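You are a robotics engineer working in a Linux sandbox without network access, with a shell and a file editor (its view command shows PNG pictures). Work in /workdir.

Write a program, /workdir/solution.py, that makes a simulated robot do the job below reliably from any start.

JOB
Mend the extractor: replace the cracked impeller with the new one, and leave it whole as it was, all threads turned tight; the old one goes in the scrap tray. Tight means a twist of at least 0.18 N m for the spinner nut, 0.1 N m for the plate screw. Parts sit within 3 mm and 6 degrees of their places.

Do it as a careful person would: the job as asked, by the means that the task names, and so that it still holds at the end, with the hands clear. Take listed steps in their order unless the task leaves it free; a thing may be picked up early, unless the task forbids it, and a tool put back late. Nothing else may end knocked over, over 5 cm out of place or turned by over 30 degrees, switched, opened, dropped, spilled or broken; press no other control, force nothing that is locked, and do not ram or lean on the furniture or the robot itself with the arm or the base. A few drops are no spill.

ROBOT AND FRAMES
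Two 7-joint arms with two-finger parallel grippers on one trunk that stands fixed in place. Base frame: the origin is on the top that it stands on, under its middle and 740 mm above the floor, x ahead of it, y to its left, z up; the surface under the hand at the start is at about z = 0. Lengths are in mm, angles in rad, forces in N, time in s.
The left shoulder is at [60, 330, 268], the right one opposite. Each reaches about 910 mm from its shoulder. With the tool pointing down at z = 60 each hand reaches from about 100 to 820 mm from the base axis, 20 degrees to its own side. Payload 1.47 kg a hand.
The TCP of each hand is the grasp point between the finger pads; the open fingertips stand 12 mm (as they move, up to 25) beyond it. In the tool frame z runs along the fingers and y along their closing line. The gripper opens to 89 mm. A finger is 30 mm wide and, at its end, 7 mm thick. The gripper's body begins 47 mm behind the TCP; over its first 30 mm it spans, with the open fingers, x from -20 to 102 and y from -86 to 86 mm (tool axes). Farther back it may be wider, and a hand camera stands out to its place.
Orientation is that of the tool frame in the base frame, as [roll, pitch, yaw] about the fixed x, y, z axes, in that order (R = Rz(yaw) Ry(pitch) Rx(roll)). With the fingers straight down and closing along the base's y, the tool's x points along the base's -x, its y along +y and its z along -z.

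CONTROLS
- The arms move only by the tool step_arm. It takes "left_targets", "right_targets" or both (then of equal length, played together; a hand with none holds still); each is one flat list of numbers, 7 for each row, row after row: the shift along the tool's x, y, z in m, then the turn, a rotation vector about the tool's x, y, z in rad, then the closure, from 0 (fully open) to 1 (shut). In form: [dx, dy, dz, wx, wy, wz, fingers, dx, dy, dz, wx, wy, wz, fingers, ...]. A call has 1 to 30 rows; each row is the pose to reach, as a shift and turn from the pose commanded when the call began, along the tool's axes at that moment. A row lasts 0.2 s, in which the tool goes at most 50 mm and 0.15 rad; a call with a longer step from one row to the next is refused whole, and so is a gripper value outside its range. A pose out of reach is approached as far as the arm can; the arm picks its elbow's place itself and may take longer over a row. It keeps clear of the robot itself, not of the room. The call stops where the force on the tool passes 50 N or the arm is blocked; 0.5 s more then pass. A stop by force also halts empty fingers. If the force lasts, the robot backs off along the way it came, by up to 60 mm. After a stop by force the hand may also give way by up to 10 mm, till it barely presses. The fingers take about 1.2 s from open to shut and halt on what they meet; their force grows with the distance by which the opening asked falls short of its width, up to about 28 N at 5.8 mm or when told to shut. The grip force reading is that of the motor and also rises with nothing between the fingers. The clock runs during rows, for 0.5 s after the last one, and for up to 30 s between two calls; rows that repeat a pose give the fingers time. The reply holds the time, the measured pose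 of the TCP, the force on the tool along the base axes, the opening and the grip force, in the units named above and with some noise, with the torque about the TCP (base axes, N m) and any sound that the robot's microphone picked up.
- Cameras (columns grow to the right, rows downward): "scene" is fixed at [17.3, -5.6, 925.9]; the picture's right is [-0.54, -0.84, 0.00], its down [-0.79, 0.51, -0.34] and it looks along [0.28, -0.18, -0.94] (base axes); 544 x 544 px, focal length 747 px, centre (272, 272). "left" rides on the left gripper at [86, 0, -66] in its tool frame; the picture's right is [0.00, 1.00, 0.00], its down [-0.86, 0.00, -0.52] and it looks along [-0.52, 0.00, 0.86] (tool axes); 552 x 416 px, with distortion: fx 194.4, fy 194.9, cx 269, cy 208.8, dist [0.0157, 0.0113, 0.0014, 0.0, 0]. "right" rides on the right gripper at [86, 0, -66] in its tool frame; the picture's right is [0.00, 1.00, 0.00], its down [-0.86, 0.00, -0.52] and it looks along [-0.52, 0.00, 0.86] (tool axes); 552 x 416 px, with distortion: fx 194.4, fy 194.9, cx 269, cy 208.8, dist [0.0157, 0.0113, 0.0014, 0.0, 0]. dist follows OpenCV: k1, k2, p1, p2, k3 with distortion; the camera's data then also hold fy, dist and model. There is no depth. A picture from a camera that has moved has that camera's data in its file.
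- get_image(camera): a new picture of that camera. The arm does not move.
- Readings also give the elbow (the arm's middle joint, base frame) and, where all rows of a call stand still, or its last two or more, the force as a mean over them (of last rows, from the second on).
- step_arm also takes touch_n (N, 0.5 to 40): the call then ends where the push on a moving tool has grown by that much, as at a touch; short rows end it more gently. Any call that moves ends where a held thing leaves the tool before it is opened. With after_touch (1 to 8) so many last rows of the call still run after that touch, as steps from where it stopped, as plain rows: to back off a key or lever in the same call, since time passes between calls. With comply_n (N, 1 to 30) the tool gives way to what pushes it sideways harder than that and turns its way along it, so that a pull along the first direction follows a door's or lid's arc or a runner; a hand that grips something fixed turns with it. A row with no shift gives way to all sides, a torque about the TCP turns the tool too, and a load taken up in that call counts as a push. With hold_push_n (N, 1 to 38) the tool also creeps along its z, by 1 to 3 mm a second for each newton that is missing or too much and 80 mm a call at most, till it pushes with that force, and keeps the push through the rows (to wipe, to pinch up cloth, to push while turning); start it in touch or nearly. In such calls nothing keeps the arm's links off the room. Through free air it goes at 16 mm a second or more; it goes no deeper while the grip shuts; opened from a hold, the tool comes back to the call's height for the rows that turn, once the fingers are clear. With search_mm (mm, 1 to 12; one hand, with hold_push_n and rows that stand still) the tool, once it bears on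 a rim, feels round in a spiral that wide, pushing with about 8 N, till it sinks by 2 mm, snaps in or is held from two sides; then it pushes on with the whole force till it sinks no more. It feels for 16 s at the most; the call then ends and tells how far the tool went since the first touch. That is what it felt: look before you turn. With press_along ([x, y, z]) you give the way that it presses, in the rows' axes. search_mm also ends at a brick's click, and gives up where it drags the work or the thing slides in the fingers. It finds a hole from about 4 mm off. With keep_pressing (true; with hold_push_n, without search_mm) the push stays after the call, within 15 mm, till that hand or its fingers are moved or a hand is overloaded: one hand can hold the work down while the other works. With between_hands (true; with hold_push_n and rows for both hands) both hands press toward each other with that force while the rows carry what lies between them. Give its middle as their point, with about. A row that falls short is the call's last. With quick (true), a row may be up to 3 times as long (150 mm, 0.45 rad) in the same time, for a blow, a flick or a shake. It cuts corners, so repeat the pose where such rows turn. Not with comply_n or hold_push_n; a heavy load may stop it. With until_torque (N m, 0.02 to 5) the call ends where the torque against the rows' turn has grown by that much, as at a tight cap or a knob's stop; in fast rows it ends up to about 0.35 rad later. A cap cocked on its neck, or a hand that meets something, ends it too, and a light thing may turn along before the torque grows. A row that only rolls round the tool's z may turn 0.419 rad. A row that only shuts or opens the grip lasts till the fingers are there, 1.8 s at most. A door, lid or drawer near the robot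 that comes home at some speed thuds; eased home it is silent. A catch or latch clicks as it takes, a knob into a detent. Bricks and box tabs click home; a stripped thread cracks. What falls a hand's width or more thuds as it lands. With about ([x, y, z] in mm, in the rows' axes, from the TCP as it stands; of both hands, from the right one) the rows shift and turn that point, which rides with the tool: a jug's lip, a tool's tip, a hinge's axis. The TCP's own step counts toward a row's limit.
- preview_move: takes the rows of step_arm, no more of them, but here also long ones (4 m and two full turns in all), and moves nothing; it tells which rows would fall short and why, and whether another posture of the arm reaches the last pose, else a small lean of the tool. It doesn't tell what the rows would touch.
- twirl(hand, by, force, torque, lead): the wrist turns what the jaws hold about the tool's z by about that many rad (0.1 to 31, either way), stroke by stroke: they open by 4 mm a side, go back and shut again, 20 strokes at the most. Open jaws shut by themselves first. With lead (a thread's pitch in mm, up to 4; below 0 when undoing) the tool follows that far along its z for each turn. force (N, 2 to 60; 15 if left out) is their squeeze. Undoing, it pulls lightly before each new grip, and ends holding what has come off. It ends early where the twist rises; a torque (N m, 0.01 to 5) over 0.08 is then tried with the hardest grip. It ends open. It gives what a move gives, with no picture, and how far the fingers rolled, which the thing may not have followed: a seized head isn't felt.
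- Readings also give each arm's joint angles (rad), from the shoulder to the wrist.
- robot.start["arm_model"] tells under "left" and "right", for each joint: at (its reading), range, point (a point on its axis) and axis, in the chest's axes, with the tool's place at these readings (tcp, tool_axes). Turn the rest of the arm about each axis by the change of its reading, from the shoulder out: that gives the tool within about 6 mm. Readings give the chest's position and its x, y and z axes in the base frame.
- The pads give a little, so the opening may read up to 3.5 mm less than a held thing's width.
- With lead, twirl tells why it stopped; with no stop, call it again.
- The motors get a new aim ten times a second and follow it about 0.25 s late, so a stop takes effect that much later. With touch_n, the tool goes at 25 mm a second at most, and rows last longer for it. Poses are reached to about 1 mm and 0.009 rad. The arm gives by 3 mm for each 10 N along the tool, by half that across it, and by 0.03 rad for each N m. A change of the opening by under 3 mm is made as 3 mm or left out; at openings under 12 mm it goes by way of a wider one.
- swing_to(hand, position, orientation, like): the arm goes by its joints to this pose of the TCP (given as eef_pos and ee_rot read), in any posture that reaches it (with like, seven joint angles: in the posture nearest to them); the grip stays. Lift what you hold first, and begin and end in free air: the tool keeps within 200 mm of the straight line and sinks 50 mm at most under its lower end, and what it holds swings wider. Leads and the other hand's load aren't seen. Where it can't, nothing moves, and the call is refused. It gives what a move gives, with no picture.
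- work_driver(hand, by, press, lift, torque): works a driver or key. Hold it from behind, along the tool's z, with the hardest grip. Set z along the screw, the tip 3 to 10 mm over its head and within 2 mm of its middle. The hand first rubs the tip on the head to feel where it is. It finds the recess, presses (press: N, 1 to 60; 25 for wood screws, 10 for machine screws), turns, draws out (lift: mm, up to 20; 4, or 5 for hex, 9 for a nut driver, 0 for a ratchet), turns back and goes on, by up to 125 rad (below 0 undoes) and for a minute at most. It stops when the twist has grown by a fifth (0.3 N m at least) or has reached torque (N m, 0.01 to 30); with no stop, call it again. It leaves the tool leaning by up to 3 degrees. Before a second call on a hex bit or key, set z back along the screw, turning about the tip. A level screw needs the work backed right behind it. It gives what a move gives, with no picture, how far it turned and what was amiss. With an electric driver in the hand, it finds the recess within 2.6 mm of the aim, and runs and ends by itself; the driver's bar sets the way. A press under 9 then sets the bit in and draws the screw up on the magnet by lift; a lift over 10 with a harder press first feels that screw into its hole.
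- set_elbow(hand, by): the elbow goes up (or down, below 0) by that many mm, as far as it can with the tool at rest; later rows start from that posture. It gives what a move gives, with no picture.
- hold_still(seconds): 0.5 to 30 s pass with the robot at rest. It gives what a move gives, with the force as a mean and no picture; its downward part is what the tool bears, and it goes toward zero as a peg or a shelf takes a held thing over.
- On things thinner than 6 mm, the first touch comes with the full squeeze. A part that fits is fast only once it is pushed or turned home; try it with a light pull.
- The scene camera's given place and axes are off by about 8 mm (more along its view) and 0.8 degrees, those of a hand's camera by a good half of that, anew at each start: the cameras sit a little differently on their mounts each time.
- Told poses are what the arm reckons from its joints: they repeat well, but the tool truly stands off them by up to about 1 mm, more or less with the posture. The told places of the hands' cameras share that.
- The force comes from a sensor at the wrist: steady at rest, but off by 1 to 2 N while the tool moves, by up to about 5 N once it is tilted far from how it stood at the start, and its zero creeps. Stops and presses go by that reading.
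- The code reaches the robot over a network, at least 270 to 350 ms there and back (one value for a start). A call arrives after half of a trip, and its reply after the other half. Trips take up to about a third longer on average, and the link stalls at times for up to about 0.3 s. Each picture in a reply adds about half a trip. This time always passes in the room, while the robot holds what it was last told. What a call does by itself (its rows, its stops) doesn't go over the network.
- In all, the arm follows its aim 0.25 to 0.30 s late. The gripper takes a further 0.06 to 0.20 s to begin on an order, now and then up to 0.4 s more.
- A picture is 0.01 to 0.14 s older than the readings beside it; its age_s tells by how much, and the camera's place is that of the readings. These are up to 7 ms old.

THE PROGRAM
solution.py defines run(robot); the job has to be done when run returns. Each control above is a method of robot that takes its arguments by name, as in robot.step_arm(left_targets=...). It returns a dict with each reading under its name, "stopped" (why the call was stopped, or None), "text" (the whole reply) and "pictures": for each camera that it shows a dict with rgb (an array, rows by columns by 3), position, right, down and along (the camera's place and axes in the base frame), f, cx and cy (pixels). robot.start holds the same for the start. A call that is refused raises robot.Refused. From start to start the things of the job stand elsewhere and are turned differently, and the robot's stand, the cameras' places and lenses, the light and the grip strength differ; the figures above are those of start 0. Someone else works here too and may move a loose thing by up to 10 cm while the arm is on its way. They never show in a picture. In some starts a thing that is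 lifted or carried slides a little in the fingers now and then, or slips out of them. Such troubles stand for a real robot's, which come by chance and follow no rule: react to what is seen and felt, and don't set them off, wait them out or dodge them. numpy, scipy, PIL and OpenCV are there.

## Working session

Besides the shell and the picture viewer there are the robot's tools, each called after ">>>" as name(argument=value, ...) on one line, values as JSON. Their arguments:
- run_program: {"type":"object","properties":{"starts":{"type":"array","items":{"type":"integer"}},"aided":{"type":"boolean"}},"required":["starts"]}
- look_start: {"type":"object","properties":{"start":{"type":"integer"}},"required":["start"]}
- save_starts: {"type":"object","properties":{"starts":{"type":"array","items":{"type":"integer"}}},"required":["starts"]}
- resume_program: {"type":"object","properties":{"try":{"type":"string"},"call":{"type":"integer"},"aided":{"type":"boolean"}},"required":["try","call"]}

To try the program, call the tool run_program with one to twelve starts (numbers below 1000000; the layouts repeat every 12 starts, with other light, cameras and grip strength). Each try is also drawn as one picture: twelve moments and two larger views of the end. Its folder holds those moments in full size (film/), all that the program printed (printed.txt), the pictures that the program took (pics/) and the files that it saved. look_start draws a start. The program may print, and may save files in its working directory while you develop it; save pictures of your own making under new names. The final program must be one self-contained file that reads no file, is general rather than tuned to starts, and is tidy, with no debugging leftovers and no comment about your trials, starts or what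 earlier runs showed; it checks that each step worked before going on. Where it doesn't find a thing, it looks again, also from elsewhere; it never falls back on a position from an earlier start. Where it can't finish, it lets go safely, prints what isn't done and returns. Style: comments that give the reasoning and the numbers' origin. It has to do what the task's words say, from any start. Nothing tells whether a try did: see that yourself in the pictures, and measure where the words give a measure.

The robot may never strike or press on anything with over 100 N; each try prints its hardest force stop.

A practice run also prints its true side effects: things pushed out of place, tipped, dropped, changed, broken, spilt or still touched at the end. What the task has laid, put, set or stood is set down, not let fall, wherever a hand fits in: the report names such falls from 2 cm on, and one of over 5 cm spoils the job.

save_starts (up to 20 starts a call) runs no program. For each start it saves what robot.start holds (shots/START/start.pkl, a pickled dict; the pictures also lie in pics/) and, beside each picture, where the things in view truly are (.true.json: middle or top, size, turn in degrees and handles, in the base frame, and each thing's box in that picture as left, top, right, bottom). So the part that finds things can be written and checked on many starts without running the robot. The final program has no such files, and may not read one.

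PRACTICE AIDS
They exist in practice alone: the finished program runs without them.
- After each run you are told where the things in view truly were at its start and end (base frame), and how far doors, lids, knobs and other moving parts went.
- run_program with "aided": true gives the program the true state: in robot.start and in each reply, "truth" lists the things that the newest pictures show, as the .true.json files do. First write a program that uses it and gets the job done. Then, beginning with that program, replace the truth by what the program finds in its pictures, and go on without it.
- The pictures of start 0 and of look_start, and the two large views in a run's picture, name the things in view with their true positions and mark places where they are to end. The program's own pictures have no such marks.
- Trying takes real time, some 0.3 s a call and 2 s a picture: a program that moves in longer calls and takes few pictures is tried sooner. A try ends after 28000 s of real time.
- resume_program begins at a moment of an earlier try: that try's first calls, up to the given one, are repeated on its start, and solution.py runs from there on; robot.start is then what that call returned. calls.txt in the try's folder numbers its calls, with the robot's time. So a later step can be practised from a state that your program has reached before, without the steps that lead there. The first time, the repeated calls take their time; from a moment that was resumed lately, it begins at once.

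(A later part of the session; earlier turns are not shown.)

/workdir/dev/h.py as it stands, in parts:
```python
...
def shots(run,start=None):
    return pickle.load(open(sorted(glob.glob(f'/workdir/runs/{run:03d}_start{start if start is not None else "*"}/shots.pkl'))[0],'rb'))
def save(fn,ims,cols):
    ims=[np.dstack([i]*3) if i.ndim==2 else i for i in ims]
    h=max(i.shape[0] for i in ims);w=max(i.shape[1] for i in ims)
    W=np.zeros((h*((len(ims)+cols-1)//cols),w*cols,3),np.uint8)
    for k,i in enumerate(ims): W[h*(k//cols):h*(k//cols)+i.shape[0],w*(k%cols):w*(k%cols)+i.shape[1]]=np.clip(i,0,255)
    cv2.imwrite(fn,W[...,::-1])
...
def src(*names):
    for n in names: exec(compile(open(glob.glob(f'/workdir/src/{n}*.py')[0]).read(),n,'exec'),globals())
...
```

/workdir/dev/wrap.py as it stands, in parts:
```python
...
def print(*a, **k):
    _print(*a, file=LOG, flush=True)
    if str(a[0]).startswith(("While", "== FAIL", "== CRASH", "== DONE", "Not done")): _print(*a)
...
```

```bash
cd /workdir && cat src/e_arm.py src/f_hands.py
```

```text
# ---------------------------------------------------------------------------------- the arms

class Arm:
    """One arm: turns absolute poses into the relative rows of step_arm and keeps the readings.

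    aim is the pose last commanded; load is the part in the fingers and held its pose in the hand.
    """

    def __init__(self, robot, name):
        self.robot, self.name, self.reply = robot, name, robot.start
        model = robot.start["arm_model"][name]
        self.shoulder = np.add(robot.start["chest position"], model["point"][0])
        self.side = np.sign(self.shoulder[1])
        self.rest = pose((300, 330 * self.side), 390, -0.45 * self.side)
        # Which way round the wrist is wound shows only in the last joint's reading.
        wound = self.azimuth(self.read("eef_pos")) - model["axis"][0][2] * self.read("joint angles")[6]
        self.aim = pose((0, 0), 0, wound)
        self.aim = self.pose
        self.opening = OPEN
        self.mount = np.zeros(6)
        self.load = self.held = self.other = None

    def read(self, key):
        return np.array(self.reply[f"{self.name}_{key}"], float)

    @property
    def pose(self):
        axes = Rotation.from_euler("xyz", self.read("ee_rot")).as_matrix() @ FLIP
        return pose_of(self.read("eef_pos"), axes, self.aim[3])

    @property
    def width(self):
        return float(self.read("grip_width"))

    @property
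    def push(self):
        """The force with which the tool bears down; below 0 it pulls."""
        return float(self.read("ft_force")[2])

    def azimuth(self, point):
        return np.arctan2(point[1] - self.shoulder[1], point[0] - self.shoulder[0])

    def unwound(self, point, yaw):
        """Of the yaws a full turn apart, the one that twists the wrist least at that point."""
        return self.azimuth(point) + wrap(yaw - self.azimuth(point))

    def carrying(self, poses):
        """The tool poses that put the load at these poses."""
        grip = inverse(self.held)
        return np.reshape([compose(p, grip) for p in np.atleast_2d(poses)], np.shape(poses))

    def load_pose(self):
        return compose(self.pose, self.held)

    def rows(self, poses):
        start = frame(self.aim) @ FLIP
        shifts = (poses[:, :3] - self.aim[:3]) @ start / 1000
        turns = Rotation.from_matrix(start.T @ frame(poses) @ FLIP).as_rotvec()
        # A rotation vector flips at half a turn; the rows must run on through it.
        flipped = turns[:, 2] * (poses[:, 3] - self.aim[3]) > 1
        turns[flipped] *= 1 - 2 * np.pi / np.linalg.norm(turns[flipped], axis=1, keepdims=True)
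        return {self.name + "_targets": np.c_[shifts, turns, np.full(len(poses), 1 - self.opening / OPEN)].ravel().tolist()}

    def reaches(self, way):
        """Whether the arm can go from its aim along these corners."""
        for count in (30, 12):
            poses = polyline([self.aim, *way], 40, 0.5)
            poses = poses[np.unique(np.linspace(0, len(poses) - 1, count).round().astype(int))]
            try:
                return "would fall short" not in self.robot.preview_move(**self.rows(poses))["text"]
            except self.robot.Refused:
                pass
        return False

    def play(self, poses, **options):
        """Goes through the poses; tells whether a touch or twist that was asked for ended it."""
        poses = np.array(poses, ndmin=2)
        for batch in np.array_split(poses, np.ceil(len(poses) / 30)):
            path = [self.aim, *batch]
            if "hold_push_n" in options:
                options["press_along"] = (-frame(self.aim)[2] @ FLIP).tolist()
            self.reply = self.robot.step_arm(**self.rows(batch), **options)
            stopped, self.aim = self.reply["stopped"], batch[-1].copy()
            if stopped or "out of reach" in self.reply["text"]:
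                # After a touch the commanded pose lies on the path; after other stops it is the measured one.
                path = polyline(path, 0.5)
                off = path - self.pose
                self.aim = path[np.argmin(np.linalg.norm(off[:, :3], axis=1) + 20 * np.abs(wrap(off[:, 3])))]
                if not stopped or "row's line" not in stopped:
                    self.aim = self.pose
                if not stopped or "asked" not in stopped:
                    raise Trouble(f"{self.name} hand: {stopped or 'a pose was out of reach'}")
                return True
            if "hold_push_n" in options:  # the push stays, and the arm gives by 0.3 mm for each N
                poses[:, 2] += self.pose[2] - 0.3 * self.push - self.aim[2]
                self.aim = batch[-1].copy()
            elif np.linalg.norm(self.read("ft_force")) < 2:
                self.aim += 0.25 * (self.pose - self.aim)  # wears off what earlier stops left unknown
        return False

    def move(self, goal, step=30.0, **options):
        return self.play(line(self.aim, goal, step), **options)

    def rise(self, by, step=20.0, **options):
        return self.move(at_height(self.aim, self.aim[2] + by), step, **options)

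    def wait(self, rows=3, **options):
        self.play([self.aim] * rows, **options)

    def align(self, goal):
        """Goes to a pose in free air and takes up what the joints' play leaves of the way."""
        self.play([*line(self.aim, goal, 15), goal, goal])
        for _ in range(2):
            miss = goal - self.pose
            if np.hypot(*miss[:2]) < 0.35 and abs(miss[3]) < 0.003:
                break
            self.play([self.aim + miss] * 2)

    def grip(self, opening):
        if opening != self.opening:
            self.opening = opening
            self.play(self.aim)

    def roll(self, axis, yaw, step, climb=0.0):
        """Tool poses that turn the load to this yaw about the upright axis, step rad a row at most.

        Only a tool that rolls about its own z may take steps over 0.15 rad.
        """
        start = compose(self.aim, self.held)
        start = pose(axis, start[2], start[3])
        straight = np.hypot(*self.held[:2]) < 1.7 and np.hypot(*self.held[4:]) < 0.02
        return self.carrying(line(start, pose(axis, start[2] + climb, yaw), turn=min(step, 0.4 if straight else 0.14)))

    def look(self):
        return View(self.robot.get_image(camera=self.name)["pictures"][self.name], self.pose, self.width, self.mount)

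    def twist(self, samples=1):
        """The torque on the tool about the vertical, as a mean."""
        readings = [self.read("moment")[2]]
        for _ in range(samples - 1):
            self.wait(2)
            readings.append(self.read("moment")[2])
        return float(np.mean(readings))


# ---------------------------------------------------------------------------------- handling

HOVER = 66.0  # over a grip: the fingertips then clear even the driver's cap
CARRY = 78.0  # a load's underside on its way: over the housing's rim and every loose part
AGREE = 0.5   # share of a part's edge points that must agree for it to count as seen


class Hands:
    """Finding, fetching, carrying and placing the parts, with whichever arm has the room."""

    def __init__(self, robot):
        left, right = self.arms = Arm(robot, "left"), Arm(robot, "right")
        left.other, right.other = right, left
        parts = make_parts()
        self.housing, self.grille, self.plate, self.nut, self.old, self.new, self.tray, self.stand, self.driver = parts
        self.room = Room(self.arms, parts)
        self.closed = True

    def where(self, part):
        """A part has a pose of its own only while it lies out of its place."""
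        if part.pose is not None:
            return part.pose.copy()
        if part is self.driver:
            return compose(self.stand.pose, pose(BORE, part.home, 0))
        return at_height(self.housing.pose, part.home)

    # ------------------------------------------------------------------------------ moving

    def travel(self, arm, goal, opening=None, then=(), alone=True):
        """Takes the hand to goal, if there is a clear way and the poses after it are in reach too."""
        if alone:
            self.retire(arm.other)
        for way in islice(self.room.routes(arm, goal, max(arm.width, opening or 0)), 8):
            if arm.reaches([*way[1:], *then]):
                arm.opening = arm.opening if opening is None else opening
                # Each corner is held for a row, for the arm follows late and would cut it.
                legs = [[*line(a, b, 25 if arm.load else 40, 0.14), b] for a, b in zip(way, way[1:]) if np.any(a != b)]
                arm.play(sum(legs, []) + [goal])
                return True
        return False

    def retire(self, arm):
        if np.linalg.norm(arm.aim[:3] - arm.rest[:3]) > 10 and not self.travel(arm, arm.rest, alone=False):
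            raise Trouble(f"the {arm.name} hand has no way back to its rest")

    # ------------------------------------------------------------------------------ looking

    def look(self, arm):
        """A picture without what the load hides."""
        view = arm.look()
        if arm.load:
            outline = arm.load.outline
            view.hide(place(arm.load_pose(), np.vstack([outline, outline + [0, 0, arm.load.height]])))
        return view

    def outlooks(self, arm, near):
        """Pictures from where the hand is, then from higher up and from other sides."""
        yield self.look(arm)
        for turn in (0.7, -0.7, 2.0, -2.0):
            goal = pose(near, 300, arm.azimuth(near) + turn)
            if self.room.clearance(arm, goal, OPEN)[0] > 10 and self.travel(arm, goal):
                yield self.look(arm)

    def locate(self, arm, part):
        """Measures where the part, or what it sits in, now is; someone may have moved it by 100 mm."""
        if part.pose is None:
            return self.locate(arm, self.stand if part is self.driver else self.housing)
        shape = self.grille if part is self.housing and self.closed else part
        last, views = at_height(part.pose, part.pose[2] + (shape.home if shape is not part else 0)), []
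        for view in self.outlooks(arm, last):
            views.append(view)
            guess, _ = search(views, shape, last[2], last, 130 * len(views) ** 0.5)
            guess[3] = last[3] + (wrap(guess[3] - last[3], shape.period) if shape.period else 0)
            found, share = max((fit(views, shape, start) for start in (last, guess)), key=lambda result: result[1])
            if share > AGREE:
                part.pose = at_height(found, part.pose[2])
                return None
        raise Trouble(f"the {part.name} is not to be seen")

    def check_load(self, arm):
        """Measures how the load lies in the fingers, where it may have slid."""
        part = arm.load
        view = arm.look()
        last = arm.load_pose()
        # In the tool's axes: it can slide along and turn about the closing line, but hardly across it.
        tries = [fit([view], part, compose(view.tool, arm.held + [x, 0, 0, 0, 0, 0]), part.play, 10) for x in (0, -6, 6)]
        found, share = max(tries, key=lambda result: result[1])
        if abs(arm.width - part.grip_width) > 4 or share < 0.4:
            raise Trouble(f"the {part.name} is not in the hand as it should be")
        arm.held = compose(inverse(view.tool), found)

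    # ------------------------------------------------------------------------------ gripping

    def grips(self, arm, part, at, lean=0.0):
        """Tool poses that grip the part at that pose, the room that each has, and how handy each is."""
        yaws = arm.unwound(at, at[3] + part.grip_turn + np.arange(0, 6.28, part.period or np.pi / 8))
        tools = np.array([pose(at, at[2] + part.grip_height, yaw, lean * heading(yaw)) for yaw in yaws])
        room = np.min([self.room.clearance(arm, tools + [0, 0, up, 0, 0, 0], part.opening, at) for up in (0, 90)], 0)
        strain = 4 * np.abs(yaws - arm.azimuth(at)) + np.abs(np.hypot(*(at[:2] - arm.shoulder[:2])) - 320) / 40
        return tools, room, np.minimum(room, 30) - strain

    def choices(self, part, *ends):
        """Ways (arm, tool pose) to grip the part that will also do at the end poses, the best first."""
        found = []
        for arm in self.arms:
            tools, room, merit = self.grips(arm, part, self.where(part))
            for end in ends:  # a round part may be turned at will on its way
                _, end_room, end_merit = self.grips(arm, part, end)
                room = np.minimum(room, end_room if part.period else end_room.max())
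                merit = merit + (end_merit if part.period else end_merit.max())
            at_work = np.linalg.norm(arm.aim[:3] - arm.rest[:3]) > 10
            found += [(m + 5 * at_work, arm, tool) for m, r, tool in zip(merit, room, tools) if r > 5]
        return [way[1:] for way in sorted(found, key=lambda way: -way[0])]

    def fetch(self, part, choices):
        """Grips the part in the first of choices() that can be reached; returns the arm."""
        for _ in range(4):
            before = self.where(part)
            for arm, tool in choices()[:6]:
                if self.travel(arm, at_height(tool, tool[2] + HOVER), part.opening, [tool]):
                    break
            else:
                raise Trouble(f"no hand can reach the {part.name}")
            grip = compose(inverse(before), tool)
            self.locate(arm, part)
            tool = compose(self.where(part), grip)
            tool[3] = arm.aim[3] + wrap(tool[3] - arm.aim[3])
            hover = at_height(tool, tool[2] + HOVER)
            if np.linalg.norm(hover[:3] - arm.aim[:3]) > 12 or abs(hover[3] - arm.aim[3]) > 0.15:
                continue  # it isn't where it was: choose and look again
            arm.align(hover)
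            if not arm.rise(-HOVER, 5, touch_n=5):
                arm.grip(0)
                if abs(arm.width - part.grip_width) < 3:
                    if part is self.driver or not part.period:  # these count their yaw from the hand's
                        grip = pose((0, 0), part.grip_height, 0, np.hypot(*tool[4:]) * heading(0))
                    arm.load, arm.held = part, inverse(grip)
                    return arm
                arm.grip(part.opening)
            arm.move(hover, 10)
        raise Trouble(f"the fingers don't get hold of the {part.name}")

    def lift(self, arm, to=CARRY):
        """Lifts the load, the first 24 mm gently and only while nothing holds it back."""
        if arm.rise(24, 2.5, touch_n=7):
            raise Trouble(f"the {arm.load.name} doesn't come free")
        arm.load.pose = None
        arm.rise(max(to - arm.load_pose()[2], 1), 12)

    # ------------------------------------------------------------------------------ placing

    def stance(self, arm, at):
        """The load's pose for being put at that pose, with the yaw that suits the arm."""
        at = np.array(at, float)
        if arm.load.period:
            at[3] = arm.unwound(at, at[3] - arm.held[3]) + arm.held[3]
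        else:
            tools, _, merit = self.grips(arm, arm.load, at)
            at[3] = tools[merit.argmax(), 3]
        return at

    def bring(self, arm, at, height=CARRY):
        """Carries the load to that height over the pose."""
        return self.travel(arm, arm.carrying(at_height(at, height)), then=[arm.carrying(at)])

    def lower(self, arm, at, force=3.0):
        """Lowers the load till it bears on something; returns how far it then is over that pose."""
        arm.rise(at[2] - 4 - arm.load_pose()[2], 4, touch_n=force)
        return arm.load_pose()[2] - at[2]

    def wiggle(self, arm, radius, twist=0.0, force=3.0):
        """Presses lightly and goes once round a small circle, so that the load finds its way in."""
        angles = np.linspace(0, 2 * np.pi, 17)
        steps = np.zeros((17, 6))
        steps[:, :2], steps[:, 3] = heading(angles).T, twist * np.sin(3 * angles)
        arm.play([*(arm.aim + radius * steps), arm.aim], hold_push_n=force)

    def seat(self, arm, at, above, slack=2.5):
        """Lowers the load into a close fit from that height; where it hangs on the rim, it is wiggled in."""
        arm.align(arm.carrying(at_height(at, above)))
        twist = 0.014 if arm.load in (self.plate, self.grille) else 0  # 1 mm at their edges
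        for radius in (1.0, 1.5, 2.2, 3.0):
            if self.lower(arm, at) < slack:
                return
            self.wiggle(arm, radius, twist)
        if self.lower(arm, at) > slack:
            raise Trouble(f"the {arm.load.name} doesn't go into its place")

    def release(self, arm, loose_at=None):
        """Lets go; a part that isn't in its place keeps its pose, at the height loose_at."""
        part, at = arm.load, arm.load_pose()
        part.pose = None if loose_at is None else pose(at, loose_at, at[3])
        arm.load = None
        arm.grip(part.opening)
        arm.rise(HOVER, 15)

    def park(self, arm):
        """Sets the load down on a free spot of the table."""
        part = arm.load
        for spot in self.room.free_spots(arm, part, arm.aim)[::3]:
            at = pose(spot, 0, arm.azimuth(spot) + arm.held[3])
            tools = arm.carrying([at, at_height(at, CARRY)])
            if self.room.clearance(arm, tools, OPEN).min() > 25 and self.bring(arm, at):
                self.check_load(arm)
                arm.move(arm.carrying(at_height(at, 50)), 15)
                if self.lower(arm, at) < 6:
                    return self.release(arm, 0)
                arm.move(arm.carrying(at_height(at, CARRY)), 15)
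                self.room.table &= np.linalg.norm(MAP - spot, axis=-1) > part.half[0]  # something lies there
        raise Trouble(f"there is no free spot for the {part.name}")
```

```bash
cd /workdir && cat src/g_job.py
```

```text
# ---------------------------------------------------------------------------------- the job

class Job(Hands):
    """The steps of the repair. Each can be tried again after it went wrong part of the way."""

    def __init__(self, robot):
        super().__init__(robot)
        self.levels = [SCREW_IN, SCREW_IN]  # how far out each screw stands
        self.nut_level = self.nut.home
        self.fan_home = None
        self.driver_turn = 0.0

    # ------------------------------------------------------------------------------ getting to know the table

    def survey(self):
        """Finds everything from above, then calibrates both cameras on the grille."""
        views = {arm: [] for arm in self.arms}
        order = sorted(self.arms, key=lambda arm: abs(arm.aim[1]))
        for arm in order:
            arm.move(at_height(arm.aim, max(arm.aim[2], 330)))  # over the driver and the easel
        for turn in (0.0, 0.8, -0.8):
            for arm in order:
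                for goal in (pose((300, 110 * arm.side), 390, 0.15 * arm.side), arm.rest):
                    if self.travel(arm, goal + [0, 0, 0, turn * arm.side, 0, 0], OPEN, alone=False):
                        views[arm].append(arm.look())
            everything = sum(views.values(), [])
            fan, score = search(everything, self.grille, self.grille.home, MAP[0, 0] / 2 + MAP[-1, -1] / 2, (330, 640))
            self.stand.pose, votes = find_stand(everything, self.stand)
            scores = [score]
            for part in (self.new, self.tray):
                part.pose, score = search(everything, part, 0, MAP[0, 0] / 2 + MAP[-1, -1] / 2, (330, 640))
                scores.append(score)
            if min(scores) > 0.35 and votes > 0.9:
                break
        else:
            raise Trouble("the fan, the new impeller, the tray or the driver is not to be seen")
        self.housing.pose = at_height(fan, 0)
        self.room.survey(everything)
        for arm in order[::-1]:
            views[arm] += self.calibrate(arm)
        everything = sum(views.values(), [])
        self.housing.pose = self.fan_home = find_spout(everything, self.housing.pose)
        for part in (self.new, self.tray, self.stand):
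            part.pose, _ = fit(everything, part, part.pose)
        self.room.survey(everything)

    def calibrate(self, arm):
        """Fits the camera's mounting to pictures of the grille from several sides and heights."""
        views, far, seems_at, last = [], [], [], self.where(self.grille)
        for turn, z in ((0.0, 300), (1.7, 240), (0.6, 150), (-0.6, 150), (-1.7, 240)):
            for ahead in (0, 50, 100):  # farther out, where the mast or an arm's base is near
                goal = pose(last[:2] + [ahead, 0], z, arm.azimuth(last) + turn)
                if self.room.clearance(arm, goal, OPEN)[0] > 12 and self.travel(arm, goal):
                    views.append(arm.look())
                    if z > 200:  # closer up, a camera's error is enough to take one louvre for the next
                        at, share = seeming_pose(views[-1], self.grille, last, 25 if far else 130)
                        if share > 0.8:
                            far.append(views[-1])
                            seems_at.append(at)
                            last = at_height(at, last[2])
                    break
        share = 0
        if len(far) > 1:
            last, _ = fit(far, self.grille, last, seems_at=seems_at)
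            last, share = fit(views, self.grille, last, reach=4, seems_at=[last] * len(views))
        if share < 0.8:
            raise Trouble(f"the {arm.name} camera's pictures of the grille don't agree")
        self.housing.pose = at_height(last, 0)
        return views

    # ------------------------------------------------------------------------------ planning

    def swings(self, arm, held, axis, heights, width):
        """Ranges of yaw, of three, two and one quarter turns, in which the arm can turn a load at that axis."""
        yaws = arm.azimuth(axis) + np.arange(-16, 17) * QUARTER / 8
        grip = inverse(held)
        room = np.min([self.room.clearance(arm, [compose(pose(axis, z, yaw), grip) for yaw in yaws], width,
                                           self.housing.pose) for z in heights], 0)
        for quarters in (3, 2, 1):
            worst = ndimage.minimum_filter1d(room, 8 * quarters + 1, mode="constant", cval=-np.inf)
            best = np.argmax(np.minimum(worst, 30) - 0.1 * np.abs(yaws - yaws[16]))
            if worst[best] > 12:
                yield yaws[best - 4 * quarters], yaws[best + 4 * quarters]

    def driver_choices(self):
        """Ways to grip the driver with which both screws can be turned by half a turn or more at a stroke.

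        The hand leans away from its own shoulder where the stand is close to it.
        """
        found = []
        for arm in self.arms:
            for lean in (0.0, 0.15, 0.3, 0.45):
                held = inverse(pose((0, 0), self.driver.grip_height, 0, (lean, 0)))
                swing = min(np.ptp(next(self.swings(arm, held, place(self.housing.pose, (*screw, 0)), (SCREW_IN, CARRY), 30), 0))
                            for screw in SCREWS)
                if swing > 3:
                    found += [(merit + 4 * swing - 40 * lean - 8 * (lean > 0), arm, tool) for tool, room, merit
                              in zip(*self.grips(arm, self.driver, self.where(self.driver), lean)) if room > 5]
        return [way[1:] for way in sorted(found, key=lambda way: -way[0])]

    def presses(self, arm, tool):
        """Poses in which the other hand can hold the spout down while this one grips the grille there."""
        found = []
        outward = self.housing.pose[3] + QUARTER
        tip = place(self.housing.pose, (SPOUT[0], SPOUT[1], SPOUT_TOP))
        for lean in (0.4, 0.55):
            for turn in (-2.2, -QUARTER, -0.95, 0.95, QUARTER, 2.2):
                press = pose(tip, tip[2], arm.other.unwound(tip, outward + turn), lean * heading(outward))
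                press[:3] = place(press, (0, 0, finger_reach(0)))
                poses = [press, compose(press, pose((0, 0), HOVER, 0))]
                room = min(self.room.clearance(arm.other, poses, 0, self.housing.pose,
                                               (tool + [0, 0, up, 0, 0, 0], self.grille.grip_width)).min() for up in (0, 25))
                if room > 5:
                    found.append((min(room, 25) - 3 * abs(press[3] - arm.other.azimuth(tip)) - 20 * lean, press))
        return sorted(found, key=lambda way: -way[0])

    def grille_choices(self):
        found = [(self.presses(arm, tool), arm, tool) for arm, tool in self.choices(self.grille)]
        return [way[1:] for _, way in sorted(((way[0][0][0] - 2 * rank, way) for rank, way in enumerate(found) if way[0]),
                                             key=lambda ranked: -ranked[0])]

    def work_spot(self):
        """The nearest pose of the fan, on a free straight way, at which every step has room."""
        start = self.housing.pose
        spots = grid(start, 200, 20, 0).reshape(-1, 3)
        try:
            for spot in spots[np.argsort(np.linalg.norm(spots - start[:3], axis=1), kind="stable")]:
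                self.housing.pose = start
                goal = pose(spot, 0, start[3])
                outline = np.vstack([self.housing.outline, square(SPOUT[2:4], 0, 3)[0] + [*SPOUT[:2], 0]])
                room = [self.room.distance(place(at, outline), start).min() for at in (start, *line(start, goal, 15))]
                if min(room) >= min(room[0], 12) - 1 and (np.allclose(goal, start) or self.room.on_table(place(goal, outline), start)):
                    self.housing.pose = goal
                    if self.driver_choices() and self.grille_choices():
                        return goal
        finally:
            self.housing.pose = start
        raise Trouble("there is no room to work on the fan")

    # ------------------------------------------------------------------------------ the fan as a whole

    def slide_fan(self, goal):
        """Slides the closed fan over the table by the grille's boss."""
        if np.hypot(*(goal - self.housing.pose)[:2]) < 12:
            return
        arm = self.fetch(self.grille, lambda: self.choices(self.grille, at_height(goal, self.grille.home)))
        shift = (goal - self.housing.pose) * [1, 1, 0, 0, 0, 0]
        try:
            arm.move(arm.aim + shift, 5)
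        finally:
            self.housing.pose = pose(arm.pose, 0, self.housing.pose[3])
            self.release(arm)
        self.locate(arm, self.housing)
        if np.hypot(*(goal - self.housing.pose)[:2]) > 12:
            raise Trouble("the fan did not slide along")

    def make_room(self):
        self.slide_fan(self.work_spot())

    def restore_fan(self):
        self.slide_fan(self.fan_home)

    # ------------------------------------------------------------------------------ the grille

    def take_off_grille(self):
        """The catch can hold more than the fan weighs, so the other hand holds the spout down."""
        if not self.closed:
            return
        arm = self.fetch(self.grille, self.grille_choices)
        holder, start = arm.other, arm.aim
        for _, press in self.presses(arm, arm.aim)[:4]:
            above = compose(press, pose((0, 0), HOVER, 0))
            if self.travel(holder, above, 0, [press], alone=False):
                break
        else:
            raise Trouble("the other hand doesn't get to the spout")
        if not holder.move(compose(press, pose((0, 0), -6, 0)), 5, touch_n=4) or abs(holder.aim[2] - press[2]) > 5:
            raise Trouble("the other hand missed the spout")
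        holder.wait(4, hold_push_n=15)
        idle = arm.push
        for _ in range(10):
            arm.rise(3, 1.5)
            if "pop" in arm.reply["text"] or (arm.pose[2] > start[2] + 5 and idle - arm.push < 3):
                self.closed = False
                break
        else:
            arm.move(start, 3)
        holder.move(above, 8)
        if self.closed:
            raise Trouble("the grille doesn't come off")
        self.retire(holder)
        self.lift(arm)
        self.park(arm)

    def put_on_grille(self):
        arm, at = self.bring_square(self.grille)
        self.seat(arm, at, RIM + 4, 6)
        for force in (3, 3, 12, 22, 32, 38):
            if force == 3:
                self.wiggle(arm, 1.2, 0.014)
            else:
                arm.wait(8, hold_push_n=force)
            if "snap" in arm.reply["text"]:
                break
        else:
            arm.move(arm.pose, 2)
            raise Trouble("the grille doesn't snap in")
        arm.move(arm.pose, 2)
        self.closed = True
        self.release(arm)

    def bring_square(self, part):
        """Brings the plate or grille over the housing, which is measured first: they will hide it."""
        def choices():
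            return self.choices(part, at_height(self.housing.pose, part.home))

        for arm, tool in choices()[:4]:
            over = compose(at_height(self.housing.pose, part.home), compose(inverse(part.pose), tool))
            if self.travel(arm, pose(over, 140, arm.unwound(over, over[3])), OPEN):
                self.locate(arm, self.housing)
                break
        arm = self.fetch(part, choices)
        self.lift(arm)
        at = self.stance(arm, at_height(self.housing.pose, part.home))
        if not self.bring(arm, at):
            raise Trouble(f"there is no way to the housing with the {part.name}")
        self.check_load(arm)
        return arm, at

    # ------------------------------------------------------------------------------ threads

    def begin_strokes(self, arm, axis, heights, undo):
        """Carries the load over the axis, to the start of the widest stroke there is room for."""
        for swing in self.swings(arm, arm.held, axis, heights, arm.load.opening):
            start, end = swing if undo else swing[::-1]
            stroke = arm.carrying(line(pose(axis, heights[0], start), pose(axis, heights[0], end), turn=QUARTER))
            if self.travel(arm, arm.carrying(pose(axis, CARRY, start)), then=stroke):
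                return start, end
        raise Trouble(f"there is no room to turn the {arm.load.name}")

    def wind(self, arm, axis, end, step, press, tight, samples):
        """Turns the load clockwise toward the yaw end, in small steps once it bites; tells whether it is tight."""
        idle, twist, onset = arm.twist(samples), 0.0, 0.45 * tight
        while compose(arm.aim, arm.held)[3] > end + 0.03:
            if twist < 0.7 * onset:
                rows = arm.roll(axis, end, step)
                if not arm.play([arm.aim, *rows, rows[-1]], hold_push_n=press, until_torque=onset):
                    return False
            rows = arm.roll(axis, max(end, compose(arm.aim, arm.held)[3] - 0.05), step)
            arm.play([*rows, rows[-1], rows[-1]], hold_push_n=press)
            twist = arm.twist(samples) - idle
            if twist > tight:
                return True
        return False

    def take_driver(self):
        arm = self.fetch(self.driver, self.driver_choices)
        self.driver_turn = arm.aim[3] - self.stand.pose[3]
        self.lift(arm, POST_TOP + 15)
        return arm

    def stow_driver(self, arm):
        def bore():
            at = self.where(self.driver)
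            at[3] = arm.unwound(at, at[3] + self.driver_turn)
            return at

        for _ in range(3):
            before = bore()
            if not self.bring(arm, before, POST_TOP + 15):
                raise Trouble("there is no way back to the stand")
            self.locate(arm, self.stand)
            if np.linalg.norm(bore()[:2] - arm.load_pose()[:2]) < 12 and arm.load_pose()[2] < POST_TOP + 30:
                break
        self.check_load(arm)
        self.seat(arm, bore(), POST_TOP + 5, 5)
        self.release(arm)

    def turn_screws(self, undo):
        arm = self.take_driver()
        for k in (0, 1):
            if self.levels[k] is not None and (self.levels[k] < SCREW_OUT or not undo):
                self.turn_screw(arm, k, undo)
        self.stow_driver(arm)

    def turn_screw(self, arm, k, undo):
        """Turns a screw free or tight. Strokes of whole quarter turns keep the cross in line with its recess."""
        def spot(aside=0.0):
            return place(self.housing.pose, (SCREWS[k][0], SCREWS[k][1] + aside, 0))

        for _ in range(3):
            start, end = self.begin_strokes(arm, spot(), (SCREW_IN, CARRY), undo)
            self.locate(arm, self.housing)
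            if np.linalg.norm(spot()[:2] - arm.load_pose()[:2]) < 12 and arm.load_pose()[2] < CARRY + 10:
                break
        self.check_load(arm)

        # The plate beside the screw gives the tip's height, which tells how deep the screw stands.
        arm.move(arm.carrying(pose(spot(20), CARRY - 6, start)))
        self.lower(arm, pose(spot(20), PLATE_TOP - 2, start))
        arm.wait(4, hold_push_n=7)
        error = arm.load_pose()[2] - PLATE_TOP
        if abs(error) > 6:
            raise Trouble("the driver doesn't find the plate")
        arm.held[:3] = place(arm.held, (0, 0, -error))
        arm.move(arm.carrying(pose(spot(20), CARRY - 6, start)), 8)

        axis, climb = spot(), SCREW_PITCH * (end - start) / (2 * np.pi)
        arm.align(arm.carrying(pose(axis, self.levels[k] + SCREW_RECESS + 3, start)))
        level, spare, misses = self.levels[k], 0.0, 0
        for _ in range(int(11 * SCREW_PITCH / abs(climb))):
            arm.move(arm.carrying(pose(axis, level + SCREW_RECESS, start)))
            arm.wait(2, hold_push_n=7)
            if misses and arm.load_pose()[2] > level + 1.5:
                self.wiggle(arm, 0.9 * misses, 0.3 / misses, 4)
            tight = False
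            if undo:
                rows = arm.roll(axis, end, 0.4)
                arm.play([*rows, rows[-1]], hold_push_n=7)
            else:  # fast rows overshoot, so they are kept for where the screw is far from home
                near = level + climb < SCREW_IN + 0.8
                tight = self.wind(arm, axis, end, 0.12 if near else 0.4, 9, 0.18, 2)
            tip = arm.load_pose()[2]
            expected = np.clip(level + climb, SCREW_IN, SCREW_OUT)
            if tip < expected + 1.5:
                spare += climb * (expected == SCREW_OUT)
                level = self.levels[k] = expected
            else:
                misses += 1
            # Slowly off the screw, lest the tip take a free one along.
            arm.move(arm.carrying(pose(axis, max(tip, level) + SCREW_RECESS + 3, compose(arm.aim, arm.held)[3])), 2)
            if misses > 4 or tip < expected - 1.8 or (tight and tip > SCREW_IN + 1.2):
                self.levels[k] = np.clip(tip, SCREW_IN, SCREW_OUT - 0.1)
                break
            if tight or spare > 0.7 * SCREW_PITCH:
                self.levels[k] = None if tight else SCREW_OUT
                arm.move(arm.carrying(pose(axis, CARRY, compose(arm.aim, arm.held)[3])), 2)
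                return
            arm.play(arm.roll(axis, start, 0.4))
        raise Trouble("a plate screw doesn't " + ("come out" if undo else "go tight"))

    def nut_holds(self, arm):
        """Whether the nut is on its thread: a pull of 2 mm then takes about 5 N."""
        start = arm.pose
        arm.play([at_height(arm.aim, start[2] + up) for up in (0, 1, 2.2, 2.2, 2.2)])
        holds = arm.pose[2] < start[2] + 1.2
        if holds:
            arm.move(at_height(arm.aim, start[2]))
        return holds

    def regrip_nut(self, arm, axis, yaw):
        arm.grip(40)
        arm.held = inverse(pose((0, 0), self.nut.grip_height, 0))
        arm.play([*arm.roll(axis, yaw, 0.4), arm.carrying(pose(axis, self.nut_level, yaw))])
        arm.grip(0)
        if abs(arm.width - self.nut.grip_width) > 3:
            raise Trouble("the fingers lost the nut")

    def nut_swing(self, arm):
        held = inverse(pose((0, 0), self.nut.grip_height, 0))
        return next(self.swings(arm, held, self.housing.pose, (self.nut.home, CARRY), self.nut.opening), None)

    def take_off_nut(self):
        def choices():
            ways = [(np.ptp(swing) - np.hypot(*(self.housing.pose[:2] - arm.shoulder[:2])) / 1000, arm, swing)
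                    for arm in self.arms for swing in [self.nut_swing(arm)] if swing]
            return [(arm, pose(self.housing.pose, self.nut.home + self.nut.grip_height, swing[0]))
                    for _, arm, swing in sorted(ways, key=lambda way: -way[0])]

        if self.nut.pose is not None:
            return
        arm = self.fetch(self.nut, choices)
        axis, (start, end) = self.housing.pose, self.nut_swing(arm)
        climb = NUT_PITCH * (end - start) / (2 * np.pi)
        # The push keeps the fan from turning along while the nut breaks loose.
        arm.wait(3, hold_push_n=12)
        arm.play(arm.roll(axis, start + 0.7, 0.07), hold_push_n=12)
        arm.move(at_height(arm.aim, arm.pose[2]))
        for _ in range(int(NUT_PITCH * (NUT_TURNS + 3) / climb)):
            arm.play(arm.roll(axis, end, 0.4, climb))
            self.nut_level = min(self.nut_level + climb, self.nut.home + NUT_PITCH * NUT_TURNS)
            if not self.nut_holds(arm):
                self.lift(arm)
                return self.park(arm)
            self.regrip_nut(arm, axis, start)
        raise Trouble("the spinner nut doesn't come off")

    def put_on_nut(self):
        nut = self.nut
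        arm = self.fetch(nut, lambda: [way for way in self.choices(nut, at_height(self.housing.pose, nut.home))
                                       if self.nut_swing(way[0])])
        self.lift(arm)
        for _ in range(3):
            start, end = self.begin_strokes(arm, self.housing.pose, (nut.home, CARRY), False)
            self.locate(arm, self.housing)
            if np.linalg.norm(self.housing.pose[:2] - arm.load_pose()[:2]) < 12 and arm.load_pose()[2] < CARRY + 10:
                break
        self.check_load(arm)
        axis, climb = self.housing.pose, NUT_PITCH * (end - start) / (2 * np.pi)
        self.nut_level = nut.home + NUT_PITCH * NUT_TURNS
        for radius in (0, 1.0, 1.8, 2.6):
            arm.align(arm.carrying(pose(axis, SHAFT_TOP + 4, start)))
            self.lower(arm, pose(axis, self.nut_level, start))
            if radius:
                self.wiggle(arm, radius)
            rows = arm.roll(axis, end, 0.3)
            arm.play([arm.aim, *rows, rows[-1]], hold_push_n=4)
            if self.nut_holds(arm):
                break
            arm.rise(SHAFT_TOP + 4 - arm.load_pose()[2], 3)
            arm.play(arm.roll(axis, start, 0.4))
        else:
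            raise Trouble("the spinner nut doesn't catch its thread")
        nut.pose = None
        for _ in range(int(NUT_PITCH * (NUT_TURNS + 2) / -climb)):
            self.nut_level = max(self.nut_level + climb, nut.home)
            self.regrip_nut(arm, axis, start)
            near = self.nut_level + climb < nut.home + 0.4 * NUT_PITCH
            if not near:
                arm.play(arm.roll(axis, end, 0.4, climb))
            elif self.wind(arm, axis, end, 0.08, 10, 0.3, 4):
                arm.move(arm.pose)
                return self.release(arm)
        raise Trouble("the spinner nut doesn't go tight")

    # ------------------------------------------------------------------------------ plate and impellers

    def take_off_plate(self):
        if self.plate.pose is None:
            arm = self.fetch(self.plate, lambda: self.choices(self.plate))
            self.lift(arm, CARRY + 8)  # the screws hang out below
            self.park(arm)

    def put_on_plate(self):
        arm, at = self.bring_square(self.plate)
        self.seat(arm, at, RIM + 4)
        self.release(arm)

    def bring_round(self, part, target, height):
        """Fetches an impeller and brings it over the tray or housing, which is then measured."""
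        arm = self.fetch(part, lambda: self.choices(part, at_height(target.pose, height)))
        self.lift(arm)
        for _ in range(3):
            at = self.stance(arm, pose(target.pose, height, 0))
            if not self.bring(arm, at):
                raise Trouble(f"there is no way to the {target.name} with the {part.name}")
            self.locate(arm, target)
            if np.linalg.norm(target.pose[:2] - arm.load_pose()[:2]) < 12 and arm.load_pose()[2] < CARRY + 10:
                self.check_load(arm)
                return arm, pose(target.pose, height, at[3])
        raise Trouble(f"the {target.name} doesn't stay in one place")

    def scrap_old(self):
        arm, at = self.bring_round(self.old, self.tray, TRAY_FLOOR)
        arm.move(arm.carrying(at_height(at, 45)), 12)
        if self.lower(arm, at) > 6:
            raise Trouble("the old impeller doesn't go down into the tray")
        self.release(arm, TRAY_FLOOR)

    def put_in_new(self):
        arm, at = self.bring_round(self.new, self.housing, self.new.home)
        self.seat(arm, at, RIM + 4, 4)
        self.release(arm)

    # ------------------------------------------------------------------------------ the whole

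    def free_hands(self):
        """After a trouble: puts away what is held and takes both hands back to their rests."""
        for arm in self.arms:
            arm.move(arm.pose)
        for arm in self.arms:
            part = arm.load
            if part is None:
                if arm.aim[2] < 200:
                    arm.rise(HOVER, 10)
            elif abs(arm.width - part.grip_width) > 4:
                part.pose, arm.load = pose(arm.load_pose(), 0, arm.load_pose()[3]), None
                arm.rise(HOVER, 10)
            elif part is self.driver:
                arm.rise(max(POST_TOP + 15 - arm.load_pose()[2], 1), 3)
                self.stow_driver(arm)
            elif arm.rise(12, 2, touch_n=5):  # it is fast to the fan
                arm.move(at_height(arm.aim, arm.pose[2] - 1))
                self.release(arm)
            else:
                self.lift(arm)
                self.park(arm)
        for arm in self.arms:
            self.retire(arm)

    def steps(self):
        return [("finding the things", self.survey),
                ("making room to work", self.make_room),
                ("taking off the grille", self.take_off_grille),
                ("undoing the plate screws", lambda: self.turn_screws(undo=True)),
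                ("taking off the plate", self.take_off_plate),
                ("taking off the spinner nut", self.take_off_nut),
                ("putting the cracked impeller in the tray", self.scrap_old),
                ("putting in the new impeller", self.put_in_new),
                ("tightening the spinner nut", self.put_on_nut),
                ("putting on the plate", self.put_on_plate),
                ("tightening the plate screws", lambda: self.turn_screws(undo=False)),
                ("snapping on the grille", self.put_on_grille),
                ("sliding the fan back", self.restore_fan),
                ("taking the hands clear", self.free_hands)]

    def attempt(self, name, step):
        for _ in range(3):
            try:
                step()
                return True
            except Trouble as trouble:
                print(f"While {name}: {trouble}.")
            try:
                self.free_hands()
            except Trouble as trouble:
                print(f"While freeing the hands: {trouble}.")
                return False
        return False


def run(robot):
    job = Job(robot)
    steps = job.steps()
    for done, (name, step) in enumerate(steps):
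        if not job.attempt(name, step):
            print("Not done: " + "; ".join(name for name, _ in steps[done:]) + ".")
            return
    print("The new impeller is in, the extractor is whole, and the cracked impeller is in the tray.")
```

```bash
cd /workdir && cat dev/wrap.py dev/h.py dev/e27.py
```

```text
# ======================= development wrapper (not part of the final program) =======================
import pickle, time, traceback, sys
np.set_printoptions(precision=2, suppress=True, linewidth=220)
_print = print; LOG = open("log.txt", "w")
def print(*a, **k):
    _print(*a, file=LOG, flush=True)
    if str(a[0]).startswith(("While", "== FAIL", "== CRASH", "== DONE", "Not done")): _print(*a)
SHOTS = []; TRUTH = {}; STATE = {}
TN = {"housing": "fan housing", "grille": "fan grille", "plate": "inlet plate", "nut": "spinner nut", "old impeller": "cracked impeller",
      "new impeller": "new impeller", "tray": "scrap tray", "stand": "screwdriver stand", "driver": "cross screwdriver"}
def fp(p): return "(%.1f %.1f %.1f y%.1f l%.1f,%.1f)" % (*p[:3], *np.degrees(p[3:6]))
_play, _look, _fit, _search, _reaches = Arm.play, Arm.look, fit, search, Arm.reaches
CALLS = [0]
class Counting:
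    def __init__(s, r): s.r = r; s.start = r.start; s.Refused = r.Refused
    def __getattr__(s, n):
        f = getattr(s.r, n)
        def g(**k):
            out = f(**k); CALLS[0] += 1; STATE["last"] = out
            return out
        return g
def play(self, poses, **o):
    who = [f.name for f in traceback.extract_stack(limit=5)[:-1] if f.name not in ("move", "rise", "wait", "<lambda>")][-1]
    try:
        return _play(self, poses, **o)
    finally:
        r = self.reply; heard = " ".join(x for x in r["text"].split("\n") if x.startswith("heard"))
        print("  #%d t%.0f %s %s n%d %s %s F%s Mz%.2f w%.1f %s %s" % (CALLS[0], r["clock"], self.name[0], who, len(np.atleast_2d(poses)),
              ",".join("%s%g" % (k[0], v) for k, v in o.items() if k != "press_along"), fp(self.pose), np.round(self.read("ft_force"), 1), self.read("moment")[2], self.width,
              (r["stopped"] or "")[11:75], heard), flush=True)
def look(self):
    v = _look(self); r = STATE["last"]; P = dict(r["pictures"][self.name])
    P.update(cam=self.name, pose=v.tool, w=self.width, truth=r.get("truth"), mount=self.mount.copy(), call=CALLS[0], step=STATE.get("step"),
             load=self.load and self.load.name, held=None if self.load is None else self.held.copy(), who=[f.name for f in traceback.extract_stack(limit=7)[:-1]])
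    SHOTS.append(P); TRUTH.clear()
    for t in r.get("truth") or []:
        if "centre" in t: TRUTH.setdefault(t["name"], []).append(t)
    if "plate screw" in TRUTH and STATE.get("step", 0) > 2: print("      screws", [(t["centre"], t["foot_top_z"], t["tilt"]) for t in TRUTH["plate screw"]])
    return v
def fit(views, part, guess, *a, **k):
    t0 = time.process_time(); p, s = _fit(views, part, guess, *a, **k); e = ""
    for t in TRUTH.get(TN[part.name], [])[:1]:
        c = np.array(t["centre"][:2], float); y = np.radians(t["yaw"])
        if part.name == "housing": c -= 17 * heading(y + QUARTER)
        mid = place(p, (0, 0, part.height / 2))
        e = "err %s dyaw %.1f true z %s tilt %s" % (mid[:2] - c, np.degrees(wrap(p[3] - y, QUARTER)) if part.period else 0, t["foot_top_z"], t["tilt"])
    print("    fit[%d] %s x%d %s share %.2f moved %.1f %s" % (len(SHOTS) - 1, part.name, len(views), fp(p), s, np.linalg.norm((p - guess)[:3]), e), flush=True)
    return p, s
def search(views, part, *a):
    p, s = _search(views, part, *a); print("    search %s %s %.2f" % (part.name, fp(p), s)); return p, s
def reaches(self, way):
    ok = _reaches(self, way)
    if not ok: print("    unreachable", self.name, len(way), fp(way[-1]), STATE["last"]["text"][:150].replace("\n", " | "))
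    return ok
Arm.play, Arm.look, Arm.reaches = play, look, reaches
def snapshot(job):
    return dict(parts={p.name: p.pose for p in job.room.parts}, arms={a.name: dict(mount=a.mount.copy(), aim=a.aim.copy(), opening=a.opening, load=a.load and a.load.name, held=a.held) for a in job.arms},
                room=(job.room.easel, job.room.table, job.room.sides), job={k: (list(v) if isinstance(v, list) else v) for k, v in vars(job).items() if k in KEEP})
KEEP = ("closed", "levels", "nut_level", "fan_home", "driver_turn")
def run(robot):
    robot = Counting(robot); job = Job(robot); snaps = {}; first = 0
    if RESUME:
        first = RESUME[1]; S = pickle.loads(RESUME[0])
        for p in job.room.parts: p.pose = S["parts"][p.name]
        for a in job.arms:
            d = S["arms"][a.name]; a.mount[:] = d["mount"]; a.aim = d["aim"]; a.opening = d["opening"]; a.held = d["held"]
            a.load = next((p for p in job.room.parts if p.name == d["load"]), None)
        job.room.easel, job.room.table, job.room.sides = S["room"]; vars(job).update(S["job"])
    try:
        for k, (name, step) in enumerate(job.steps()):
            if k < first: continue
            if k >= STOP: break
            STATE["step"] = k; snaps[k] = (CALLS[0], pickle.dumps(snapshot(job)))
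            print("== STEP %d %s at call %d cpu %.0f" % (k, name, CALLS[0], time.process_time()), flush=True)
            if not job.attempt(name, step):
                print("== FAILED", name); break
            if k == 0: print("   easel", job.room.easel, "sides", job.room.sides, "fan", fp(job.housing.pose), "mounts", [a.mount * [1, 1, 1, 57.3, 57.3, 57.3] for a in job.arms])
        else: print("== DONE")
    except Exception: print("== CRASH"); print(traceback.format_exc()); _print(traceback.format_exc()[-500:])
    snaps["end"] = (CALLS[0], pickle.dumps(snapshot(job)))
    pickle.dump(SHOTS, open("shots.pkl", "wb")); pickle.dump(snaps, open("snaps.pkl", "wb"))
import sys,glob,pickle,json,time
import numpy as np, cv2
np.set_printoptions(precision=2, suppress=True, linewidth=220)
def shots(run,start=None):
    return pickle.load(open(sorted(glob.glob(f'/workdir/runs/{run:03d}_start{start if start is not None else "*"}/shots.pkl'))[0],'rb'))
def save(fn,ims,cols):
    ims=[np.dstack([i]*3) if i.ndim==2 else i for i in ims]
    h=max(i.shape[0] for i in ims);w=max(i.shape[1] for i in ims)
    W=np.zeros((h*((len(ims)+cols-1)//cols),w*cols,3),np.uint8)
    for k,i in enumerate(ims): W[h*(k//cols):h*(k//cols)+i.shape[0],w*(k%cols):w*(k%cols)+i.shape[1]]=np.clip(i,0,255)
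    cv2.imwrite(fn,W[...,::-1])
def truth(S,name):
    for P in S:
        for t in P.get('truth') or []:
            if t['name']==name and 'centre' in t: return np.r_[t['centre'],t['yaw']]
def src(*names):
    for n in names: exec(compile(open(glob.glob(f'/workdir/src/{n}*.py')[0]).read(),n,'exec'),globals())
def view(P,mount=None):
    o=np.array(P['position']);C=np.array([P['right'],P['down'],P['along']]).T
    a=np.arctan2(.52,.854); M=np.array([[0,1,0],[-np.cos(a),0,-np.sin(a)],[-np.sin(a),0,np.cos(a)]]).T
    tool=P['pose'] if 'pose' in P else pose_of(P['p'],P['R']@FLIP,0)
    return View(P,tool,P['w'],np.zeros(6) if mount is None else mount)
def draw(v,part,p,scale=2,box=None):
    im=cv2.resize(v.rgb.astype(np.uint8),None,fx=scale,fy=scale,interpolation=cv2.INTER_CUBIC)
    im[cv2.resize(v.clear,None,fx=scale,fy=scale)==0,2]=255
    eye=(v.camera()[0]-p[:3])@frame(p); allp=[]
    for e in part.edges:
        pts=e.points
        if e.foot is not None: pts=np.where((np.sum((eye-pts)*e.normals,1)>0)[:,None],e.foot,pts)
        uv=(v.project(place(p,pts))+.5)*scale-.5; allp.append(uv)
        for q in uv: cv2.circle(im,(int(q[0]*8),int(q[1]*8)),10,(255,0,255),-1,cv2.LINE_AA,3)
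    if box:
        c=np.vstack(allp).mean(0); im=cv2.getRectSubPix(im,(box,box),(float(c[0]),float(c[1])))
    return im
def fake(tool,w=89,rgb=None):
    a=np.arctan2(.52,.854); M=np.array([[0,1,0],[-np.cos(a),0,-np.sin(a)],[-np.sin(a),0,np.cos(a)]]).T
    R=frame(tool)@FLIP; C=R@M
    P=dict(rgb=np.zeros((416,552,3),np.uint8) if rgb is None else rgb,position=tool[:3]+R@[86.4,0,-66.6],right=C[:,0],down=C[:,1],along=C[:,2],f=194.4,fy=194.9,cx=269,cy=208.8,dist=[0.0157,0.0113,0.0014,0,0])
    return View(P,tool,w,np.zeros(6))
def unproject(v,uv):
    K=np.array([[v.focal[0],0,v.centre[0]],[0,v.focal[1],v.centre[1]],[0,0,1]]); o,C=v.camera()
    xy=cv2.undistortPoints(np.array(uv,float).reshape(-1,1,2),K,v.dist).reshape(-1,2); d=np.c_[xy,np.ones(len(xy))]@C.T
    return o,d
def onplane(v,uv,p,axis,val):
    o,d=unproject(v,uv); F=frame(p); o=(o-p[:3])@F; d=d@F
    return o+d*((val-o[axis])/d[:,axis])[:,None]
def flat(v,p,z,half,cell):
    G=grid((0,0),half,cell,z); return v.sample(v.rgb,v.project(place(p,G)))[::-1]
import sys; sys.path.insert(0,'/workdir/dev')
import h; from h import *
src('a','b','c','d'); globals().update(vars(h))
M=pickle.load(open('dev/m33.pkl','rb'))
ims=[]
for st in range(24,36):
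    S=shots(33,st)[:14]
    V=[view(P,M[st].get(P['cam']) if (st,P['cam'])!=(34,'right') else None) for P in S]
    t,seen=table_map(V)
    im=np.where(t[...,None],[200,160,110],np.where(seen[...,None],[60,60,200],0)).astype(np.uint8)
    ims.append(np.ascontiguousarray(im.transpose(1,0,2)[::-1,::-1]))
save('v1.png',[cv2.resize(cv2.copyMakeBorder(i,2,2,2,2,0,value=(255,255,255)),None,fx=1.3,fy=1.3) for i in ims],4)
```

```bash
cd /workdir && python3 dev/e27.py && python3 - <<'P'
import sys; sys.path.insert(0,'/workdir/dev')
import h; from h import *
src('a','b','c','d'); globals().update(vars(h))
S=shots(33,28)
save('v2.png',[P['rgb'] for P in S[:2]]+[cv2.imread(f)[...,::-1] for f in sorted(glob.glob('runs/033_start28/film/*'))[:1]],3)
print(glob.glob('runs/033_start28/*'))
P
```

```text
['runs/033_start28/film', 'runs/033_start28/calls.txt', 'runs/033_start28/solution.py', 'runs/033_start28/snaps.pkl', 'runs/033_start28/printed.txt', 'runs/033_start28/shots.pkl', 'runs/033_start28/pics', 'runs/033_start28/film.png']
```

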